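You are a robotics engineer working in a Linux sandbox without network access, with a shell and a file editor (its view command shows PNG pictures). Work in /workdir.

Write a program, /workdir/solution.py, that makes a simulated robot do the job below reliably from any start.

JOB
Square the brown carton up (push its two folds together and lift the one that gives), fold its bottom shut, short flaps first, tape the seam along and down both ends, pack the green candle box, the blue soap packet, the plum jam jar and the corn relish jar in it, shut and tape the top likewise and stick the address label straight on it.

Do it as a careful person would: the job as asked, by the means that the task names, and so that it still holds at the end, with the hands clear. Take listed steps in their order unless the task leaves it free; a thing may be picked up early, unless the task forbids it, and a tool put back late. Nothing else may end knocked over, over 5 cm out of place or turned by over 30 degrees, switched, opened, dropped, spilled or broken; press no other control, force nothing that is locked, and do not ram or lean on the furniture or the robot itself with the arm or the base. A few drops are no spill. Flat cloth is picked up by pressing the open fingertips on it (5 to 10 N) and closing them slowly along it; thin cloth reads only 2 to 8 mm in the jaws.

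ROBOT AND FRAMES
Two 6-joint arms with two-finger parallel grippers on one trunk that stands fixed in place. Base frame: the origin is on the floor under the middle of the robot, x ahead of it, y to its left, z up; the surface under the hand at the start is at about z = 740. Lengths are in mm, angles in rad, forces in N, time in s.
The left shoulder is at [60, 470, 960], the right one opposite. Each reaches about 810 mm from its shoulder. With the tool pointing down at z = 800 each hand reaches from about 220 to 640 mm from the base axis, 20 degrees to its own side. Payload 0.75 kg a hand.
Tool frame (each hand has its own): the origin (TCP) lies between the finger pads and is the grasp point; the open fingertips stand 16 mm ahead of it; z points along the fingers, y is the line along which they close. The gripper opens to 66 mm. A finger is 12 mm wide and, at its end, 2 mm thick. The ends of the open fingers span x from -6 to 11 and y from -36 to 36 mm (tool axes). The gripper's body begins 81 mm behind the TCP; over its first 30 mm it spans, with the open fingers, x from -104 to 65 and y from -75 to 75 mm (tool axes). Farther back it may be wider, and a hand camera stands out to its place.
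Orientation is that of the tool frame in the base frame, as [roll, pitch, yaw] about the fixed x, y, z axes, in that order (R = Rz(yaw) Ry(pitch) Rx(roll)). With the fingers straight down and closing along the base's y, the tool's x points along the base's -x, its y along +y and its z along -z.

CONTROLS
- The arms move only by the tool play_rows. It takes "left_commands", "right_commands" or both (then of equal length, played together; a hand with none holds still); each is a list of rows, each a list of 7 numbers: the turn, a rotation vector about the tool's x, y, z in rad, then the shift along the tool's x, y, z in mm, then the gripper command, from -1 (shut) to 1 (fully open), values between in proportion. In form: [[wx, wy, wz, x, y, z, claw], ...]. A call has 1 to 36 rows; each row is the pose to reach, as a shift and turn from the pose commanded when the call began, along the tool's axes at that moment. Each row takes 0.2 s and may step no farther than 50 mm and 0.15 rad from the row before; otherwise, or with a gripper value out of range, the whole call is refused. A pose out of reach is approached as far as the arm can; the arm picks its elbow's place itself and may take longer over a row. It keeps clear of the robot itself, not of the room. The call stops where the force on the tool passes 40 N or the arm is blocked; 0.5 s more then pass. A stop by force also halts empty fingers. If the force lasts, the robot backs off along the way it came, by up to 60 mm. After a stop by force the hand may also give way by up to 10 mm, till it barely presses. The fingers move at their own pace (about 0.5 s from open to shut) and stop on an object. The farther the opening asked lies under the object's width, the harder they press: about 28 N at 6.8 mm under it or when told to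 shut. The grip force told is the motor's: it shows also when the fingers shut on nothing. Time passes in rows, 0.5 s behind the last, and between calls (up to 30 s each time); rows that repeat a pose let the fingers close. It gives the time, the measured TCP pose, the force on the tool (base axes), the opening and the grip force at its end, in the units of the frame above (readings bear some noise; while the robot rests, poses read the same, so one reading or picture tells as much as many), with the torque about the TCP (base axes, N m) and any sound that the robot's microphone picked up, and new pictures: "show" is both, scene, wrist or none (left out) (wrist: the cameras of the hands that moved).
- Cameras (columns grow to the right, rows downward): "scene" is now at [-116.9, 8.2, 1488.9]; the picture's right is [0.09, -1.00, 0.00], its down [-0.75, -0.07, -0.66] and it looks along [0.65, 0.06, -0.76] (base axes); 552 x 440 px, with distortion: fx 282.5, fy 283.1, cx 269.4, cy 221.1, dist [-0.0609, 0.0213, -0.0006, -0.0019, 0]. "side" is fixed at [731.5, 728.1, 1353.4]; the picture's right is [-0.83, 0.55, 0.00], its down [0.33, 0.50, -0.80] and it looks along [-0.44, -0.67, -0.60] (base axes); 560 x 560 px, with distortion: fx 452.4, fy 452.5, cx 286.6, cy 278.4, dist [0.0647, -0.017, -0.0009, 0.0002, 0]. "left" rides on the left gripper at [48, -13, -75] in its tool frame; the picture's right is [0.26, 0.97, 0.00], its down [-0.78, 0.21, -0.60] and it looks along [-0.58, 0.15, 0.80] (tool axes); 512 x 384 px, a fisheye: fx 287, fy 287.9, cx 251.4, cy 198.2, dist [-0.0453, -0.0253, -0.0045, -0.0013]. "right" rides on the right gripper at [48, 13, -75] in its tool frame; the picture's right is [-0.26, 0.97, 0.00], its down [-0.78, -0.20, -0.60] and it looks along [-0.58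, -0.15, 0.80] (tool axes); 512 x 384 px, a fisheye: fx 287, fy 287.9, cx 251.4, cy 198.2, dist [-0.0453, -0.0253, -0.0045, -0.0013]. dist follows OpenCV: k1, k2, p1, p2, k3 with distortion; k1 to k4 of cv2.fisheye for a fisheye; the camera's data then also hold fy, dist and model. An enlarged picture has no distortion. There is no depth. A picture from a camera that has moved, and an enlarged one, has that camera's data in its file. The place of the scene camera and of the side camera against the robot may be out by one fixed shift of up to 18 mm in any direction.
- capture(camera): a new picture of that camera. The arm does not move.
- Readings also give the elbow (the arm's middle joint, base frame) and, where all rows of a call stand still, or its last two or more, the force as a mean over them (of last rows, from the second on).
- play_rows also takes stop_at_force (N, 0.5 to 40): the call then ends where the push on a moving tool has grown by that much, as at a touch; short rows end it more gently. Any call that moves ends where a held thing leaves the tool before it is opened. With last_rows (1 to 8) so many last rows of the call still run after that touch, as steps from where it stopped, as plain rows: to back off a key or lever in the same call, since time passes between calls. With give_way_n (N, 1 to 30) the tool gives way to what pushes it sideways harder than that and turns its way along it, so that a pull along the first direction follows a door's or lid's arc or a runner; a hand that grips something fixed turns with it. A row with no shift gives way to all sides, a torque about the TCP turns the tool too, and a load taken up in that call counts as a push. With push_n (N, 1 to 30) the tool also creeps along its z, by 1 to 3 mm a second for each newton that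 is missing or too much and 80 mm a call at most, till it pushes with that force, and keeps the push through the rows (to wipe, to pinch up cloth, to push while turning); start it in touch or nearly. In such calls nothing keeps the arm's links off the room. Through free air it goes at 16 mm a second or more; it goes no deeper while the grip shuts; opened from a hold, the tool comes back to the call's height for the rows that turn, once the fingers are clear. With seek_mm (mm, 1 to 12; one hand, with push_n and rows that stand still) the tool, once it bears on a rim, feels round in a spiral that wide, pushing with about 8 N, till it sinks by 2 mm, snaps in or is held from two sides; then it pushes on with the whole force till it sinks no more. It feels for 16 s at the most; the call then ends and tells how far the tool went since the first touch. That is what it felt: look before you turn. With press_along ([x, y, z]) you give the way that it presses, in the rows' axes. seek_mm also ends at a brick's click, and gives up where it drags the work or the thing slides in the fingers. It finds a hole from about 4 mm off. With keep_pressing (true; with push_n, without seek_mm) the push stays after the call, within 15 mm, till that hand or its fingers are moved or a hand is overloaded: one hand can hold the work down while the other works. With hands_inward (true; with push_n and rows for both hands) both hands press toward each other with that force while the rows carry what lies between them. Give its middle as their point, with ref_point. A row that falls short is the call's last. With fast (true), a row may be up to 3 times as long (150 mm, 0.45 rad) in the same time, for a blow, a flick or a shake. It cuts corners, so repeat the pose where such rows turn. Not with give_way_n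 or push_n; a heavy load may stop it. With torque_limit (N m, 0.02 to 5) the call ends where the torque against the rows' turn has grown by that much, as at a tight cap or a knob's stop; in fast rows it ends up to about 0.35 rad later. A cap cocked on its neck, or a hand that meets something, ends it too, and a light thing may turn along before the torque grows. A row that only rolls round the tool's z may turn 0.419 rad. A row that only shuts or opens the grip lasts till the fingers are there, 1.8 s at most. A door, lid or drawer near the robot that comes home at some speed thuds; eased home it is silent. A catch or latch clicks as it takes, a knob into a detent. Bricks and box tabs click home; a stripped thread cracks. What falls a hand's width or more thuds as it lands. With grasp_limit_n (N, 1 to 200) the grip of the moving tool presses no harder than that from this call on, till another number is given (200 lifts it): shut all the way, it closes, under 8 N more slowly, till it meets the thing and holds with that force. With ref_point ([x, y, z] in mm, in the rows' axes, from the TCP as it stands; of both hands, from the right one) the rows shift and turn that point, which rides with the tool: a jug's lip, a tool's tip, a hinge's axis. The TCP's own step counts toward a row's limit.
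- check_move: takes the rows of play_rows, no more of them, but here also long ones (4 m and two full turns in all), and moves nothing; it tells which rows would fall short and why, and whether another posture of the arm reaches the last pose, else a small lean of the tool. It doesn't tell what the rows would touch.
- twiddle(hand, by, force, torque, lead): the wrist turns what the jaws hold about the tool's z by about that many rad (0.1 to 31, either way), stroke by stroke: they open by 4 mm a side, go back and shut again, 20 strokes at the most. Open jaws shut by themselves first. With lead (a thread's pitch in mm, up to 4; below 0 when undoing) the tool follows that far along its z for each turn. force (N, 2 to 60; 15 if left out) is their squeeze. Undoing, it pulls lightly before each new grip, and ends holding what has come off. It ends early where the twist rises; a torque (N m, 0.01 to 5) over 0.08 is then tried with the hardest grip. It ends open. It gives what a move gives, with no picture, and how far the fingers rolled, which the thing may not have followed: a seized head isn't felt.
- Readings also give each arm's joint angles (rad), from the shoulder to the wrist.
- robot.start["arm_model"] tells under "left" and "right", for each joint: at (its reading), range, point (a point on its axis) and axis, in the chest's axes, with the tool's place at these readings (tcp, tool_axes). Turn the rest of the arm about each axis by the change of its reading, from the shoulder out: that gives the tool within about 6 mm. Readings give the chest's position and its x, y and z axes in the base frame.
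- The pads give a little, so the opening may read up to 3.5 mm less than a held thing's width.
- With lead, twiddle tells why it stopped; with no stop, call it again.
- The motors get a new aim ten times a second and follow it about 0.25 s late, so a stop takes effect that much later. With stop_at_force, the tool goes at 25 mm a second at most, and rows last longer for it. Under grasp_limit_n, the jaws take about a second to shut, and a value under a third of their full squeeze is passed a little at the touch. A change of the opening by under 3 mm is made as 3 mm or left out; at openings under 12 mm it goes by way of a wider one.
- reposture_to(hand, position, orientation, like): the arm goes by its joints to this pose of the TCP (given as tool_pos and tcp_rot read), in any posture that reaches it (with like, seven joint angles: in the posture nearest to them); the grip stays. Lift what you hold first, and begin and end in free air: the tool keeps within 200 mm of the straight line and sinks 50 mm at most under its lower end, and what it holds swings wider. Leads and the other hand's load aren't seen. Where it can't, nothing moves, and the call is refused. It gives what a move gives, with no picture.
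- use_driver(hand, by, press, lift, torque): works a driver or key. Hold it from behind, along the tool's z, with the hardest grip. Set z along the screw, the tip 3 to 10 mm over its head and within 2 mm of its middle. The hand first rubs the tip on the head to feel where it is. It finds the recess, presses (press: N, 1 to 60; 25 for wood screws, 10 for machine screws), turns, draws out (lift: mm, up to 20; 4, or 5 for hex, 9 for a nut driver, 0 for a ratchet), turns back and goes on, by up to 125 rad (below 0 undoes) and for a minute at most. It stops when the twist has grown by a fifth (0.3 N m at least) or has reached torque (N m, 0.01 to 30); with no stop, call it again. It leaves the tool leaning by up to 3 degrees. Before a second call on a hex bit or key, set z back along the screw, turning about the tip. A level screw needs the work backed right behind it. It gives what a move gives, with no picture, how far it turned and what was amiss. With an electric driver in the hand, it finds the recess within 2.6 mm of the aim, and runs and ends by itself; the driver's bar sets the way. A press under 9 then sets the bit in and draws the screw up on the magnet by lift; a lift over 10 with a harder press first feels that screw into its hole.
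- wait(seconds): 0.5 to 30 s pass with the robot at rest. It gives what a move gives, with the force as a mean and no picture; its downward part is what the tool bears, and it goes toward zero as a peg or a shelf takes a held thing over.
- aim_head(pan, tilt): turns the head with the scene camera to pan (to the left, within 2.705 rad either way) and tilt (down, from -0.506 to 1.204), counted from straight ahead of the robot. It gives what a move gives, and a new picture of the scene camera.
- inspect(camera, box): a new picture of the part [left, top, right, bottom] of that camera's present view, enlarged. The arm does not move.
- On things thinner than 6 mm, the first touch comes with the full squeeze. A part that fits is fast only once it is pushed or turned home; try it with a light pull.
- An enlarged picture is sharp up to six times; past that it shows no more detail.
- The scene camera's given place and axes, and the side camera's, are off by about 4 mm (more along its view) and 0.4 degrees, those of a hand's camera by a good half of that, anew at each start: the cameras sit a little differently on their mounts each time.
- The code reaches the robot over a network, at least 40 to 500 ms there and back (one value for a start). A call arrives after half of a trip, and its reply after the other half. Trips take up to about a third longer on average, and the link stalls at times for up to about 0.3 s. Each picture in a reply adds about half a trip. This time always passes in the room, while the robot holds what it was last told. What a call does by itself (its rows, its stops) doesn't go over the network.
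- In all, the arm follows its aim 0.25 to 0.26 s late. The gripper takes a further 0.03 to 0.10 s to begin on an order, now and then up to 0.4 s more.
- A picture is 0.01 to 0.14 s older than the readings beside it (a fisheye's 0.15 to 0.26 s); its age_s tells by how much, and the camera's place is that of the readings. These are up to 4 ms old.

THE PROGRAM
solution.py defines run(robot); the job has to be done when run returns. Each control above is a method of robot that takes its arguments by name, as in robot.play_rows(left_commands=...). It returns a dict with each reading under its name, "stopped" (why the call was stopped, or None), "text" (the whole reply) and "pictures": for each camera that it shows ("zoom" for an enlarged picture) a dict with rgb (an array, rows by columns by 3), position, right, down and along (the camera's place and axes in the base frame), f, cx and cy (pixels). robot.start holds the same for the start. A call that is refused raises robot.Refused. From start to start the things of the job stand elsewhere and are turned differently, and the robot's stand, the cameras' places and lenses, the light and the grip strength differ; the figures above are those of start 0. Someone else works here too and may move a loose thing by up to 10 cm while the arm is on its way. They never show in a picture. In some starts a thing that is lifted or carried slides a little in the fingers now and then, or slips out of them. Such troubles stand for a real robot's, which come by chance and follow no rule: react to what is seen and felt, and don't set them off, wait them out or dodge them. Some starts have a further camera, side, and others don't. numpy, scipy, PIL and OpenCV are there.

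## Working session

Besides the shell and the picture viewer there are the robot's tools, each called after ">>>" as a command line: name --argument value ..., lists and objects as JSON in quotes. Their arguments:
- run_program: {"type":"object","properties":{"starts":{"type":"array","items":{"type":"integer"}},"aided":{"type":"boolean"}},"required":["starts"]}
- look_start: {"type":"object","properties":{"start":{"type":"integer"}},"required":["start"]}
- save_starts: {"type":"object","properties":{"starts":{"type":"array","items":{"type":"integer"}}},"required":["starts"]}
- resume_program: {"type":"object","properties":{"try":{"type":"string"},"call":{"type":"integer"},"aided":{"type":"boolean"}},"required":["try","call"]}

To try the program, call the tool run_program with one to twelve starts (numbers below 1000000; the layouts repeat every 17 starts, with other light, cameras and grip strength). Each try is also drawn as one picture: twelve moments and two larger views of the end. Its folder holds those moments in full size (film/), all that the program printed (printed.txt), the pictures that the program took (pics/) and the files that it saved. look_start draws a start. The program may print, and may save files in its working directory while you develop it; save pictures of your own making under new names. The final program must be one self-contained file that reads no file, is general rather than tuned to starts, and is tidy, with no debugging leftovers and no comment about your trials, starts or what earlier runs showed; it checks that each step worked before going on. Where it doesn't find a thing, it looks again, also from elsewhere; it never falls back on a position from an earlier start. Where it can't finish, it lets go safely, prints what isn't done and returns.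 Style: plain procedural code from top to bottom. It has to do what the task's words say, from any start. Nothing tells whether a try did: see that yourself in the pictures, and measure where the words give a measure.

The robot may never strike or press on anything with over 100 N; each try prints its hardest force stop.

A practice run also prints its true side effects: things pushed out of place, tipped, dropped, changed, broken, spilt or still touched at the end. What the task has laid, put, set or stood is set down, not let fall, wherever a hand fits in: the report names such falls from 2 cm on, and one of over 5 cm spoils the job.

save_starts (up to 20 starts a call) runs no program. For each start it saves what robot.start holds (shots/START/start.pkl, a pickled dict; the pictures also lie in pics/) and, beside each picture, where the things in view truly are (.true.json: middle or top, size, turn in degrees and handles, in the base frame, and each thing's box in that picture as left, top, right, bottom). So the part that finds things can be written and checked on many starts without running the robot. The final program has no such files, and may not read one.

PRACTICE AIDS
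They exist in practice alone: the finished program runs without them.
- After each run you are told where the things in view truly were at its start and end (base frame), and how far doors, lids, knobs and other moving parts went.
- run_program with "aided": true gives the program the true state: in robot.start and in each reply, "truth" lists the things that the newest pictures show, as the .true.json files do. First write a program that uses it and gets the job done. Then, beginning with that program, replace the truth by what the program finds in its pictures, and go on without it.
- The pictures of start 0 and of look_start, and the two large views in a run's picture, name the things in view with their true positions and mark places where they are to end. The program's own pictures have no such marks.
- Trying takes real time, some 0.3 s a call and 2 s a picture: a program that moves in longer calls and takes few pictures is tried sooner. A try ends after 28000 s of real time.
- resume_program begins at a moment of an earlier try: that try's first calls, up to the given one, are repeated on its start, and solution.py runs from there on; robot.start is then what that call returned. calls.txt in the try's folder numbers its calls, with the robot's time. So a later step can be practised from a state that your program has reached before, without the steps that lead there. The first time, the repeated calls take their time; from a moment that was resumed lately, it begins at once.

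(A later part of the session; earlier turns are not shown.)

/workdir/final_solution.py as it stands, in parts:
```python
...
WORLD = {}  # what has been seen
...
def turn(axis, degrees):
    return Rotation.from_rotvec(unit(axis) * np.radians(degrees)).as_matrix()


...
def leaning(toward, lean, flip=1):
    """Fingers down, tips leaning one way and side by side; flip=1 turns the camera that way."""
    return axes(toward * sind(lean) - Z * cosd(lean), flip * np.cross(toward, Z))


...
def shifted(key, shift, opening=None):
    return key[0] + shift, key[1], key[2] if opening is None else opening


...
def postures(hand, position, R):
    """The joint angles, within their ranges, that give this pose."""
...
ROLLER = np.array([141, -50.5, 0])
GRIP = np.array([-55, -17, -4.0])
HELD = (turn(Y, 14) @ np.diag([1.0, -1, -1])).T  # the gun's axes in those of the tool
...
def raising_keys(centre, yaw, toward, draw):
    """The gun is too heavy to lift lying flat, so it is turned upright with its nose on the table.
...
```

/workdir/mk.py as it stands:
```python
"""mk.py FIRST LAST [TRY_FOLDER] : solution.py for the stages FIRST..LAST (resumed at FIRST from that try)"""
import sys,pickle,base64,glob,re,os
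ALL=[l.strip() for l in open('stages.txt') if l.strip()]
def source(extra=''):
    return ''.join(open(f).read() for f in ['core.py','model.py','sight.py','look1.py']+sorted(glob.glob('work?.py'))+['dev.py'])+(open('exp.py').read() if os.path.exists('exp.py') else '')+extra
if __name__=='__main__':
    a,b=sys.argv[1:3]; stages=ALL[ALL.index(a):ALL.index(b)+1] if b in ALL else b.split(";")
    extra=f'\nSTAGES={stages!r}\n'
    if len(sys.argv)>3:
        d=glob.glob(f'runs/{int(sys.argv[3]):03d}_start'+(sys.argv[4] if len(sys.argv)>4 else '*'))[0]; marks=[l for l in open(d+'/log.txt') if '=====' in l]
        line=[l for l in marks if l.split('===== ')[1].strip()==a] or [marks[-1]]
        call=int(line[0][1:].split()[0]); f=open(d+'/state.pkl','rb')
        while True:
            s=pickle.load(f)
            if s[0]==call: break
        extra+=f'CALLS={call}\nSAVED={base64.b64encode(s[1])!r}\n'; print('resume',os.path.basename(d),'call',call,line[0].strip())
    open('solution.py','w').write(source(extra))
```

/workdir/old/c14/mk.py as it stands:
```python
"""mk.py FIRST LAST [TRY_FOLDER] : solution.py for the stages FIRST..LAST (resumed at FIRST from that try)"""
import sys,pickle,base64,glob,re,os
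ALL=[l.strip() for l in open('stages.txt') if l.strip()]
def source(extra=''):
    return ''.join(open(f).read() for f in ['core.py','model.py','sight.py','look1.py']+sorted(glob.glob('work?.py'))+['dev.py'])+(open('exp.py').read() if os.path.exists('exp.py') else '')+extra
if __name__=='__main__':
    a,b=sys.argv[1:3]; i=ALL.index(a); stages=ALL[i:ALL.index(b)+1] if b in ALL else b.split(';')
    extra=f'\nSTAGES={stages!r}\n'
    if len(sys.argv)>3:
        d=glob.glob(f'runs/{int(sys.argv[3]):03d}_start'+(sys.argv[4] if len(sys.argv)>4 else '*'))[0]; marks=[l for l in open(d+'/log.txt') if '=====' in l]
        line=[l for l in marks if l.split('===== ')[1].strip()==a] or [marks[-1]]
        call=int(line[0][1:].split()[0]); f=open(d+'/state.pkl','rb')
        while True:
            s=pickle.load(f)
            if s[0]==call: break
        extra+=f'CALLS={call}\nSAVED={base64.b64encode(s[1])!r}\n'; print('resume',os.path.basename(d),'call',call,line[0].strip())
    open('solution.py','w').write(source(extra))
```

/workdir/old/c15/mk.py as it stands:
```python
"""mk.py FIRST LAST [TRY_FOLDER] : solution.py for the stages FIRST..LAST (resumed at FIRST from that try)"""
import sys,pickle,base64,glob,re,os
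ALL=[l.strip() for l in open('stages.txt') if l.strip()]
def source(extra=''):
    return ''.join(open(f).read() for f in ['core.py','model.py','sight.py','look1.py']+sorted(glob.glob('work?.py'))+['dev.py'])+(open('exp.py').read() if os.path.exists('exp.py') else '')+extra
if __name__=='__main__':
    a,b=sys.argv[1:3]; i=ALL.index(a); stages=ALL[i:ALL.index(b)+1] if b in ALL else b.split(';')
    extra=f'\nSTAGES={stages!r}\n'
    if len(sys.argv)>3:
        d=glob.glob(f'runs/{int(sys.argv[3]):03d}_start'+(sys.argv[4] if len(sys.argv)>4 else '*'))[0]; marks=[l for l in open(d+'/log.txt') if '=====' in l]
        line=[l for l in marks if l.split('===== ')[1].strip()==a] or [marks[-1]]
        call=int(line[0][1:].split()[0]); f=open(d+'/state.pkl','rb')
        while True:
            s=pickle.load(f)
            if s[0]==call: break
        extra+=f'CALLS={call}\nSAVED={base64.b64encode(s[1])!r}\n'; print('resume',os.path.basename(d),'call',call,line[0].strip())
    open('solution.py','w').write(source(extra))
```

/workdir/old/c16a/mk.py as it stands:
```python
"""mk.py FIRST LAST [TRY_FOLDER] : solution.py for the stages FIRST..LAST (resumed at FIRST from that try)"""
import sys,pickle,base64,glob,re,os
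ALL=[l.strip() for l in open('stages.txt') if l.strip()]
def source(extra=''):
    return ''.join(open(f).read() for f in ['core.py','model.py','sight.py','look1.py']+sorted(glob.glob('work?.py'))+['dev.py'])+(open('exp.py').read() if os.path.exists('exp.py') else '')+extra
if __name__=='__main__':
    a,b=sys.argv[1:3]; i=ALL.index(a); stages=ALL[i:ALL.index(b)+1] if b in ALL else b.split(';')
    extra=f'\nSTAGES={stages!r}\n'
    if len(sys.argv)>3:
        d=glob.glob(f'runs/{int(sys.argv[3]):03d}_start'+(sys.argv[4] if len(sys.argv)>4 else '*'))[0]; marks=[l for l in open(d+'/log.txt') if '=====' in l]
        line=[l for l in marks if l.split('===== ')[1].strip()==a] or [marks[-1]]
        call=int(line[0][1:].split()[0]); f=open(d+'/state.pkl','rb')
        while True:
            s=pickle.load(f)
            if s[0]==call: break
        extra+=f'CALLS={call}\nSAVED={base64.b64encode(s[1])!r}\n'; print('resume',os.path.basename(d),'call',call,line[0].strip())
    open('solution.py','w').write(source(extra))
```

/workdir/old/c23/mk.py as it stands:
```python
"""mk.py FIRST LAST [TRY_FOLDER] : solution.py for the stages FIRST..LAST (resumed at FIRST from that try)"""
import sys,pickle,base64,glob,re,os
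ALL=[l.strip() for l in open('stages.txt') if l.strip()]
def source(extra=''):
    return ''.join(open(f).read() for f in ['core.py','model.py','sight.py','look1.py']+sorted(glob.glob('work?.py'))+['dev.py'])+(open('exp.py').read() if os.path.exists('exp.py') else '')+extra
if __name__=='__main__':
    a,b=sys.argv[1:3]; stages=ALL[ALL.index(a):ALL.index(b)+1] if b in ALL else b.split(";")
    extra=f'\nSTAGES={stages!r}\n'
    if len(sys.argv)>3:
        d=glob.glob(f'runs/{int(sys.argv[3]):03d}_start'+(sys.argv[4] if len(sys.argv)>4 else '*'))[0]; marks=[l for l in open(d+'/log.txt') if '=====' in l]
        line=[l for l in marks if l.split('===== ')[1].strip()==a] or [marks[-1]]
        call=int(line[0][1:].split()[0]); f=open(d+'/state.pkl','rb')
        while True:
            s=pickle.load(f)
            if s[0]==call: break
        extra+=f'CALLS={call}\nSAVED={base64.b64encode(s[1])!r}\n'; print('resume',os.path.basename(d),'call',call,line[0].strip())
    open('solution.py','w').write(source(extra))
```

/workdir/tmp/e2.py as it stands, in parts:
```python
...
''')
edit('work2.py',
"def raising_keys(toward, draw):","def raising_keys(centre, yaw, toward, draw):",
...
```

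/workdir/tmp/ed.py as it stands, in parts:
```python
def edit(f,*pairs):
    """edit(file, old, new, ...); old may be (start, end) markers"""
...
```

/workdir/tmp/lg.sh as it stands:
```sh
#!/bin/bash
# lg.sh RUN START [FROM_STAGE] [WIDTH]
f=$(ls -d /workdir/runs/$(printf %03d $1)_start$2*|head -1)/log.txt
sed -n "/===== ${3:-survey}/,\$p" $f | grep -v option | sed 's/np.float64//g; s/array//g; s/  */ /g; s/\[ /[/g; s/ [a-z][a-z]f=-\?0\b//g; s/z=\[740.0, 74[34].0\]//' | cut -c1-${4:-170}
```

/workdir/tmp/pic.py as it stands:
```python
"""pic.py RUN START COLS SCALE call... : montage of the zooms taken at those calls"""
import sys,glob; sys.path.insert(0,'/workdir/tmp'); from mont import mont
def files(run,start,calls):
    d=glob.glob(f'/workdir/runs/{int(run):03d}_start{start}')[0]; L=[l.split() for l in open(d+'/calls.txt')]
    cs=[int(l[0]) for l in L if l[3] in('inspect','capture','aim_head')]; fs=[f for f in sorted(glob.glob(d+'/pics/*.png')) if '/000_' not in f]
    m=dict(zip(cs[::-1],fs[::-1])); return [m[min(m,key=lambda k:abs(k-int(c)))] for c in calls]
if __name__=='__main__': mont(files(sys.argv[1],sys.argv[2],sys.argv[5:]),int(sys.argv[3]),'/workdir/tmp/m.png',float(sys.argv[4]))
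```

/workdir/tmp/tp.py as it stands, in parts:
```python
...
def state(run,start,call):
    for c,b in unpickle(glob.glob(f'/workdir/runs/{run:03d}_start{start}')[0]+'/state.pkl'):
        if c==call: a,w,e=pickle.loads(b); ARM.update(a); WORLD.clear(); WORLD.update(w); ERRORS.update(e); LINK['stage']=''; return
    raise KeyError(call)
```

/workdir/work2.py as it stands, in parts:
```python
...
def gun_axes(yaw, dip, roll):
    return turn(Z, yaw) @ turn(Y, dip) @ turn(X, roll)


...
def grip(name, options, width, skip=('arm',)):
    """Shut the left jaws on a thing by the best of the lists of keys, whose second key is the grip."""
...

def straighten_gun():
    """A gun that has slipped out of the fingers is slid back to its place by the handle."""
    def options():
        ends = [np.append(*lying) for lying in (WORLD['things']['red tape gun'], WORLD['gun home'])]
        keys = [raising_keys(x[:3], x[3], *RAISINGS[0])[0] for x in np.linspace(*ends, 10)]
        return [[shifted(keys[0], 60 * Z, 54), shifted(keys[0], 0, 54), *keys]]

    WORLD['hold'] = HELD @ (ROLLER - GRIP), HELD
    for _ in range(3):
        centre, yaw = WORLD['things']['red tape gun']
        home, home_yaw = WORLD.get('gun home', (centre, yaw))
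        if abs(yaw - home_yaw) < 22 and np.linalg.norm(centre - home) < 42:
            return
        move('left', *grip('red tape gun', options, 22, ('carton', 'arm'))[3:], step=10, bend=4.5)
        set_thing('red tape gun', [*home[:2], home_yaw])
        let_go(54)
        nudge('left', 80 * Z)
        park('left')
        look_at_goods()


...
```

>>> resume_program --try "112_start119" --call 614 --aided true

```text
start 119: the program ran to its end; ended at 1377 s after 54 calls; force stops 0; side effects: none; picture: runs/114_start119/film.png
truly, at the start (base frame, mm): brown carton middle [330.0, 102.0, 742.0], turned -85.0 degrees; green candle box middle [404.0, 404.0, 760.0], turned -83.0 degrees; brown carton inside top [286.0, 98.0, 828.0], turned -85.0 degrees; blue soap packet middle [418.0, 279.0, 755.0], turned 7.0 degrees; plum jam jar middle [293.0, 464.0, 773.0], turned -162.0 degrees; corn relish jar middle [319.0, 370.0, 773.0], turned -106.0 degrees; address label middle [419.0, -360.0, 815.0], turned -74.0 degrees; brown carton back bottom flap middle [252.0, -75.0, 752.0], turned to 0.0 degrees (shut 90.0, open 0.0); brown carton back wall middle [345.0, -67.0, 752.0], turned to 178.0 degrees (shut 90.0, open 0.0); brown carton front bottom flap middle [237.0, 94.0, 742.0], turned to 0.0 degrees (shut 90.0, open 0.0); brown carton left bottom flap middle [237.0, 129.0, 749.0], turned to 0.0 degrees (shut 90.0, open 0.0); brown carton left wall middle [327.0, 137.0, 749.0], turned to 2.0 degrees (shut 90.0, open 0.0); brown carton right wall middle [349.0, -102.0, 745.0], turned to 2.0 degrees (shut 90.0, open 0.0); brown carton back top flap middle [439.0, -58.0, 752.0], turned to 0.0 degrees (shut 90.0, open 0.0); brown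 carton front top flap middle [423.0, 111.0, 742.0], turned to 0.0 degrees (shut 90.0, open 0.0); brown carton left top flap middle [416.0, 146.0, 749.0], turned to 0.0 degrees (shut 90.0, open 0.0)
truly, at the end (base frame, mm): brown carton middle [304.0, 91.0, 792.0], turned 45.0 degrees; green candle box middle [427.0, 16.0, 767.0], turned -134.0 degrees; brown carton inside top [366.0, 30.0, 748.0], turned 45.0 degrees; blue soap packet middle [425.0, 13.0, 801.0], turned 45.0 degrees; plum jam jar middle [392.0, 92.0, 781.0], turned 152.0 degrees; corn relish jar middle [345.0, 46.0, 777.0], turned -91.0 degrees; address label middle [419.0, -360.0, 815.0], turned -74.0 degrees; label feeder middle [444.0, -353.0, 777.0], turned -74.0 degrees
truly, parts that move: brown carton back bottom flap turns from 90 (shut) to 0 (open) degrees: 0 at the start, -13.1 to 90.4 on the way, 90 at the end; brown carton back wall turns from 90 (shut) to 0 (open) degrees: 178 at the start, 45 to 178 on the way, 92.3 at the end; brown carton front bottom flap turns from 90 (shut) to 0 (open) degrees: 0 at the start, -1.3 to 90.3 on the way, 90 at the end; brown carton left bottom flap turns from 90 (shut) to 0 (open) degrees: 0 at the start, 0 to 168.4 on the way, 89.7 at the end; brown carton left wall turns from 90 (shut) to 0 (open) degrees: 2 at the start, 2 to 135 on the way, 87.7 at the end; brown carton right wall turns from 90 (shut) to 0 (open) degrees: 2 at the start, 2 to 135 on the way, 87.7 at the end; brown carton back top flap turns from 90 (shut) to 0 (open) degrees: 0 at the start, -81.7 to 90.3 on the way, 90.2 at the end; brown carton front top flap turns from 90 (shut) to 0 (open) degrees: 0 at the start, -87.3 to 90.3 on the way, 90.1 at the end
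check_gun: the left hand cannot get at its work
check_gun: the left hand cannot get at its work
check_gun: the left hand cannot get at its work
check_gun: the left hand cannot get at its work
check_gun: the left hand cannot get at its work
check_gun: the left hand cannot get at its work
TROUBLE in check_gun given up []
```

```bash
cd /workdir && export OMP_NUM_THREADS=1; bash tmp/lg.sh 114 119 check_gun 170 | head -8; cat tmp/tp.py | head -30; cat > tmp/g1.py <<'E'
exec(open('/workdir/tmp/tp.py').read())
state(112,119,614)
WORLD['hold'] = HELD @ (ROLLER - GRIP), HELD
for c in ([549,363,769],[450,300,769],[620,300,769],[560,480,769]):
  for yaw in range(-270,91,30):
    k=raising_keys(np.array(c,float),yaw,-119,0.7)[0]
    print(c,yaw,[np.round(q,1).tolist() for q in postures('left',*k[:2])],len(postures('left',k[0]+60*Z,k[1])))
E
python3 tmp/g1.py
```

```text
[614 1296.9] ===== check_gun
[615 1296.9] saw tape [553. 366. 20.] m 0.59
[615 1296.9] TROUBLE the left hand cannot get at its work check_gun:2457 straighten_gun:1693 grip:1664 approach:533 choose:2535 choose:462
[622 1308.8] marks [5615.]
[623 1308.8] look [363. 32.] yaw 44 wall 93 m 0.87 err [2. 6. -1. 7.] 
[624 1308.8] saw tape [554. 366. 19.] m 0.59
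[624 1308.8] TROUBLE the left hand cannot get at its work check_gun:2457 straighten_gun:1693 grip:1664 approach:533 choose:2535 choose:462
[631 1322.2] marks [5505.]
"""offline: pictures of a run with the program's state at that time"""
import sys; sys.path.insert(0,'/workdir'); sys.path.insert(0,'/workdir/tmp')
import mk,glob,json,pickle,numpy as np,cv2
from pic import files
exec(compile(mk.source(),'sol','exec'))
def log(*a): print(*a)
def unpickle(f):
    f=open(f,'rb')
    while True:
        try: yield pickle.load(f)
        except EOFError: return
def shots(run,start):
    S=list(_shots(run,start)); CASTS.clear()
    for x in S[:18]:
        cam=files(run,start,[x[0]])[0].split('_')[-1][:-4]
        if cam not in CASTS: x[4]()
    return S
def _shots(run,start):
    d=glob.glob(f'/workdir/runs/{run:03d}_start{start}')[0]
    for call,stage,truth,arms,box in unpickle(d+'/truth.pkl'):
        def get(call=call,box=box):
            f=files(run,start,[call])[0]; raw=json.load(open(f[:-3]+'json')); raw['rgb']=cv2.imread(f)[...,::-1].copy()
            from vis import load
            cam=f.split('_')[-1][:-4]; p=develop({'pictures':{cam:load(f) if 'position' not in raw else raw}},cam); WORLD.update(blocks={},things=dict(box['things']),box=dict(box)); ERRORS.update(box['errors'])
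            return moved(p,p['position'],ERRORS['scene']) if 'zoom' in f else p
        yield call,stage,{t['name']:t for t in truth},box,get
def state(run,start,call):
    for c,b in unpickle(glob.glob(f'/workdir/runs/{run:03d}_start{start}')[0]+'/state.pkl'):
        if c==call: a,w,e=pickle.loads(b); ARM.update(a); WORLD.clear(); WORLD.update(w); ERRORS.update(e); LINK['stage']=''; return
    raise KeyError(call)
[549, 363, 769] -270 [[0.2, 0.9, 1.2, 0.3, 1.0, -1.5], [0.2, 0.9, 1.2, -2.9, -1.0, 1.6]] 2
[549, 363, 769] -240 [[0.2, 0.9, 1.2, 0.3, 1.0, -1.0], [0.2, 0.9, 1.2, -2.8, -1.0, 2.1]] 2
[549, 363, 769] -210 [[0.1, 0.9, 1.3, 0.3, 0.9, -0.5], [0.1, 0.9, 1.3, -2.8, -0.9, 2.6]] 2
[549, 363, 769] -180 [[0.1, 0.8, 1.4, 0.1, 0.7, 0.1]] 1
[549, 363, 769] -150 [[0.2, 0.8, 1.5, -0.2, 0.7, 0.8], [0.2, 0.8, 1.5, 2.9, -0.7, -2.3]] 2
[549, 363, 769] -120 [[0.2, 0.7, 1.5, -0.3, 0.9, 1.4], [0.2, 0.7, 1.5, 2.8, -0.9, -1.7]] 2
[549, 363, 769] -90 [[0.2, 0.7, 1.5, -0.3, 1.0, 1.9], [0.2, 0.7, 1.5, 2.9, -1.0, -1.2]] 2
[549, 363, 769] -60 [[0.3, 0.7, 1.6, -0.3, 1.0, 2.5], [0.3, 0.7, 1.6, 2.9, -1.0, -0.6]] 2
[549, 363, 769] -30 [[0.3, 0.7, 1.5, 2.8, -1.1, 0.0]] 1
[549, 363, 769] 0 [[0.4, 0.9, 1.3, -0.3, 1.4, -2.6], [0.4, 0.9, 1.3, 2.9, -1.4, 0.5]] 2
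[549, 363, 769] 30 [[0.3, 1.0, 1.0, -0.1, 1.6, -2.2]] 1
[549, 363, 769] 60 [[0.3, 1.1, 0.7, 0.1, 1.7, -1.8], [0.3, 1.1, 0.7, -3.0, -1.7, 1.4]] 1
[549, 363, 769] 90 [[0.2, 1.2, 0.6, 0.3, 1.7, -1.4], [0.2, 1.2, 0.6, -2.8, -1.7, 1.8]] 2
[450, 300, 769] -270 [[0.4, 0.6, 1.7, 0.3, 0.7, -1.4], [0.4, 0.6, 1.7, -2.8, -0.7, 1.7]] 2
[450, 300, 769] -240 [[0.4, 0.6, 1.7, 0.3, 0.6, -0.9], [0.4, 0.6, 1.7, -2.9, -0.6, 2.3]] 2
[450, 300, 769] -210 [[0.4, 0.6, 1.7, 0.1, 0.5, -0.2]] 1
[450, 300, 769] -180 [[0.4, 0.6, 1.8, -0.2, 0.5, 0.5], [0.4, 0.6, 1.8, 3.0, -0.5, -2.6]] 1
[450, 300, 769] -150 [[0.4, 0.6, 1.8, -0.3, 0.6, 1.2], [0.4, 0.6, 1.8, 2.8, -0.6, -2.0]] 2
[450, 300, 769] -120 [[0.4, 0.6, 1.9, -0.4, 0.7, 1.7], [0.4, 0.6, 1.9, 2.8, -0.7, -1.4]] 2
[450, 300, 769] -90 [[0.4, 0.6, 1.9, -0.3, 0.8, 2.2], [0.4, 0.6, 1.9, 2.8, -0.8, -0.9]] 2
[450, 300, 769] -60 [[0.5, 0.5, 1.9, -0.3, 0.9, 2.8], [0.5, 0.5, 1.9, 2.9, -0.9, -0.4]] 2
[450, 300, 769] -30 [[0.6, 0.6, 1.8, -0.3, 1.0, -2.9], [0.6, 0.6, 1.8, 2.9, -1.0, 0.3]] 2
[450, 300, 769] 0 [[0.6, 0.7, 1.6, -0.2, 1.3, -2.4], [0.6, 0.7, 1.6, 3.0, -1.3, 0.7]] 2
[450, 300, 769] 30 [[0.5, 0.8, 1.4, 0.0, 1.4, -2.1]] 1
[450, 300, 769] 60 [[0.4, 0.8, 1.3, 0.2, 1.4, -1.7], [0.4, 0.8, 1.3, -2.9, -1.4, 1.5]] 2
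[450, 300, 769] 90 [[0.4, 0.8, 1.3, 0.4, 1.3, -1.3], [0.4, 0.8, 1.3, -2.8, -1.3, 1.8]] 2
[620, 300, 769] -270 [] 0
[620, 300, 769] -240 [] 0
[620, 300, 769] -210 [] 0
[620, 300, 769] -180 [[0.1, 1.1, 0.9, 0.4, 0.9, -0.0]] 1
[620, 300, 769] -150 [[0.2, 0.9, 1.2, 0.2, 0.6, 0.6], [0.2, 0.9, 1.2, -2.9, -0.6, -2.6]] 2
[620, 300, 769] -120 [[0.3, 0.8, 1.3, -0.3, 0.7, 1.5], [0.3, 0.8, 1.3, 2.9, -0.7, -1.6]] 2
[620, 300, 769] -90 [[0.3, 0.9, 1.1, -0.3, 1.1, 2.0], [0.3, 0.9, 1.1, 2.8, -1.1, -1.1]] 2
[620, 300, 769] -60 [[0.3, 1.0, 1.0, -0.2, 1.3, 2.5], [0.3, 1.0, 1.0, 2.9, -1.3, -0.6]] 2
[620, 300, 769] -30 [[0.4, 1.0, 0.9, 2.9, -1.4, -0.0]] 1
[620, 300, 769] 0 [] 0
[620, 300, 769] 30 [] 0
[620, 300, 769] 60 [] 0
[620, 300, 769] 90 [] 0
[560, 480, 769] -270 [[-0.0, 0.8, 1.3, 0.3, 1.0, -1.7], [-0.0, 0.8, 1.3, -2.9, -1.0, 1.4]] 2
[560, 480, 769] -240 [[-0.0, 0.9, 1.2, 0.3, 1.0, -1.2], [-0.0, 0.9, 1.2, -2.8, -1.0, 1.9]] 2
[560, 480, 769] -210 [[-0.1, 0.9, 1.2, 0.3, 1.0, -0.8], [-0.1, 0.9, 1.2, -2.8, -1.0, 2.4]] 2
[560, 480, 769] -180 [[-0.1, 0.8, 1.3, 0.2, 0.8, -0.2], [-0.1, 0.8, 1.3, -2.9, -0.8, 2.9]] 2
[560, 480, 769] -150 [[-0.1, 0.8, 1.4, -0.1, 0.7, 0.5]] 1
[560, 480, 769] -120 [[-0.0, 0.8, 1.5, -0.3, 0.8, 1.2], [-0.0, 0.8, 1.5, 2.9, -0.8, -2.0]] 2
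[560, 480, 769] -90 [[-0.0, 0.7, 1.5, -0.3, 0.9, 1.7], [-0.0, 0.7, 1.5, 2.8, -0.9, -1.4]] 2
[560, 480, 769] -60 [[0.0, 0.7, 1.6, -0.3, 0.9, 2.3], [0.0, 0.7, 1.6, 2.8, -0.9, -0.8]] 2
[560, 480, 769] -30 [[0.1, 0.7, 1.6, -0.4, 1.0, 3.0], [0.1, 0.7, 1.6, 2.7, -1.0, -0.1]] 2
[560, 480, 769] 0 [[0.2, 0.8, 1.4, -0.3, 1.3, -2.8], [0.2, 0.8, 1.4, 2.8, -1.3, 0.4]] 2
[560, 480, 769] 30 [[0.1, 0.9, 1.1, -0.1, 1.5, -2.4]] 1
[560, 480, 769] 60 [[0.1, 1.1, 0.8, 0.1, 1.7, -2.0]] 1
[560, 480, 769] 90 [[-0.0, 1.2, 0.6, 0.2, 1.7, -1.5], [-0.0, 1.2, 0.6, -2.9, -1.7, 1.6]] 1
```

```bash
cd /workdir && export OMP_NUM_THREADS=1; cat > tmp/e3.py <<'E'
import sys; sys.path.insert(0,'/workdir/tmp'); from ed import edit
edit('work2.py',
("    def options():\n        ends = ","    for _ in range(3):\n        centre, yaw = WORLD['things']['red"),
"""    def sliding_keys(cant, pitch, flip):
        ends = [np.append(*lying) for lying in (WORLD['things']['red tape gun'], WORLD['gun home'])]
        keys = [(x[:3] + turn(Z, x[3]) @ GRIP, gun_axes(x[3], 0, cant) @ leaning(X, pitch, flip), 0)
                for x in np.linspace(*ends, 10)]
        return [shifted(keys[0], 60 * Z, 54), shifted(keys[0], 0, 54), *keys]

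    def options():
        return [sliding_keys(cant, pitch, flip) for cant in (0, 15) for pitch in (0, 15, -15) for flip in (1, -1)]

""",
"    straighten_gun()\n    keys = grip(","    straighten_gun()\n    WORLD['hold'] = HELD @ (ROLLER - GRIP), HELD\n    keys = grip(")
E
python3 tmp/e3.py; python3 mk.py lay_label 'check_gun;take_gun();put_gun_back();check_gun' 112 119
```

```text
resume 112_start119 call 614 [614 1295.5] ===== lay_label
```

>>> resume_program --try "112_start119" --call 614 --aided true

```text
start 119: the program ran to its end; ended at 1385 s after 37 calls; force stops 0; side effects: none; picture: runs/115_start119/film.png
truly, at the start (base frame, mm): brown carton middle [330.0, 102.0, 742.0], turned -85.0 degrees; green candle box middle [404.0, 404.0, 760.0], turned -83.0 degrees; brown carton inside top [286.0, 98.0, 828.0], turned -85.0 degrees; blue soap packet middle [418.0, 279.0, 755.0], turned 7.0 degrees; plum jam jar middle [293.0, 464.0, 773.0], turned -162.0 degrees; corn relish jar middle [319.0, 370.0, 773.0], turned -106.0 degrees; address label middle [419.0, -360.0, 815.0], turned -74.0 degrees; brown carton back bottom flap middle [252.0, -75.0, 752.0], turned to 0.0 degrees (shut 90.0, open 0.0); brown carton back wall middle [345.0, -67.0, 752.0], turned to 178.0 degrees (shut 90.0, open 0.0); brown carton front bottom flap middle [237.0, 94.0, 742.0], turned to 0.0 degrees (shut 90.0, open 0.0); brown carton left bottom flap middle [237.0, 129.0, 749.0], turned to 0.0 degrees (shut 90.0, open 0.0); brown carton left wall middle [327.0, 137.0, 749.0], turned to 2.0 degrees (shut 90.0, open 0.0); brown carton right wall middle [349.0, -102.0, 745.0], turned to 2.0 degrees (shut 90.0, open 0.0); brown carton back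 top flap middle [439.0, -58.0, 752.0], turned to 0.0 degrees (shut 90.0, open 0.0); brown carton front top flap middle [423.0, 111.0, 742.0], turned to 0.0 degrees (shut 90.0, open 0.0); brown carton left top flap middle [416.0, 146.0, 749.0], turned to 0.0 degrees (shut 90.0, open 0.0)
truly, at the end (base frame, mm): brown carton middle [304.0, 91.0, 792.0], turned 45.0 degrees; address label middle [419.0, -360.0, 815.0], turned -74.0 degrees; red tape gun middle [598.0, 427.0, 769.0], turned -78.0 degrees; brown carton right wall middle [454.0, 119.0, 792.0], turned to 87.7 degrees (shut 90.0, open 0.0); label feeder middle [444.0, -353.0, 777.0], turned -74.0 degrees; brown carton right top flap middle [425.0, 87.0, 839.0], turned to 89.9 degrees (shut 90.0, open 0.0)
truly, parts that move: brown carton back bottom flap turns from 90 (shut) to 0 (open) degrees: 0 at the start, 0 to 0 on the way, 0 at the end; brown carton back wall turns from 90 (shut) to 0 (open) degrees: 178 at the start, 92.3 to 178 on the way, 92.3 at the end; brown carton front bottom flap turns from 90 (shut) to 0 (open) degrees: 0 at the start, 0 to 90 on the way, 90 at the end; brown carton left bottom flap turns from 90 (shut) to 0 (open) degrees: 0 at the start, 0 to 0 on the way, 0 at the end; brown carton left wall turns from 90 (shut) to 0 (open) degrees: 2 at the start, 2 to 87.7 on the way, 87.7 at the end; brown carton right wall turns from 90 (shut) to 0 (open) degrees: 2 at the start, 2 to 87.7 on the way, 87.7 at the end; brown carton back top flap turns from 90 (shut) to 0 (open) degrees: 0 at the start, 0 to 90.2 on the way, 90.2 at the end; brown carton front top flap turns from 90 (shut) to 0 (open) degrees: 0 at the start, 0 to 90.1 on the way, 90.1 at the end
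done 1382.3
```

```bash
cd /workdir && cut -c1-170 runs/115_start119/log.txt | head -40
```

```text
[614 1296.9] ===== check_gun
[615 1296.9]    saw tape [554. 366.  19.] m 0.60
[615 1296.9]    check_gun left option 1/12 margin 0.38 q4 0.87 elbow 1.12 {}
[618 1304.1]    saw tape [559. 364.  19.] m 0.73 err [10.  1.  0.]
[627 1326.2]    saw tape [601. 424. -77.] m 0.68
[627 1326.2] ===== take_gun()
[627 1326.2] ===== take_gun() #
[627 1326.2]    take_gun left option 0/4 margin 0.10 q4 0.91 elbow 0.97 {}
[631 1340.4]    saw tape [603. 417. -77.] m 0.78 err [  6. -10.   0.]
[638 1359.4] gun up l: e=[-3.4 -0.8 -9.3] F=[ 1. -1. -7.] gap=22/21N r: e=[ 4.1 -3.2 -6.5] F=[ 2. -0. -2.] gap=66/0N
[638 1359.4] ===== put_gun_back()
[638 1359.4] ===== put_gun_back() #
[638 1359.4]    put_gun_back left option 0/4 margin 0.12 q4 1.03 elbow 0.96 {}
[643 1364.3]    held [ 1. -1. -3.  0. -6. -6.] m 0.68 roller [380.  83. 109.] err c [-6.  1. -7.] h [  5.  -0. -11.]
[643 1364.3]    put_gun_back left option 0/4 margin 0.12 q4 1.03 elbow 0.97 {}
[648 1382.3] ===== check_gun
[649 1382.3]    saw tape [601. 423. -78.] m 0.73 err [ 3. -4.  0.]
[649 1382.3] ===== end
[649 1382.3] END
[650 1382.3]    true [368.  32.] yaw 45 wall 92 rtf=90
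[651 1382.3]    true [368.  32.] yaw 45 wall 92 rtf=90
```

```bash
cd /workdir && export OMP_NUM_THREADS=1; python3 mk.py survey check_gun2; tail -2 solution.py | cut -c1-400
```

```text
STAGES=['survey', 'calibrate', 'open_carton', 'fold_bottom_short_flaps', 'turn_for_taping', 'seal', 'check_gun', 'turn_top_up', 'turn_for_taping2', 'spread_flaps', "pack,'green candle box'", "pack,'blue soap packet'", "pack,'plum jam jar'", "pack,'corn relish jar'", 'seal2', 'lay_label', 'let_label_go', 'press_label', 'check_gun2']
```

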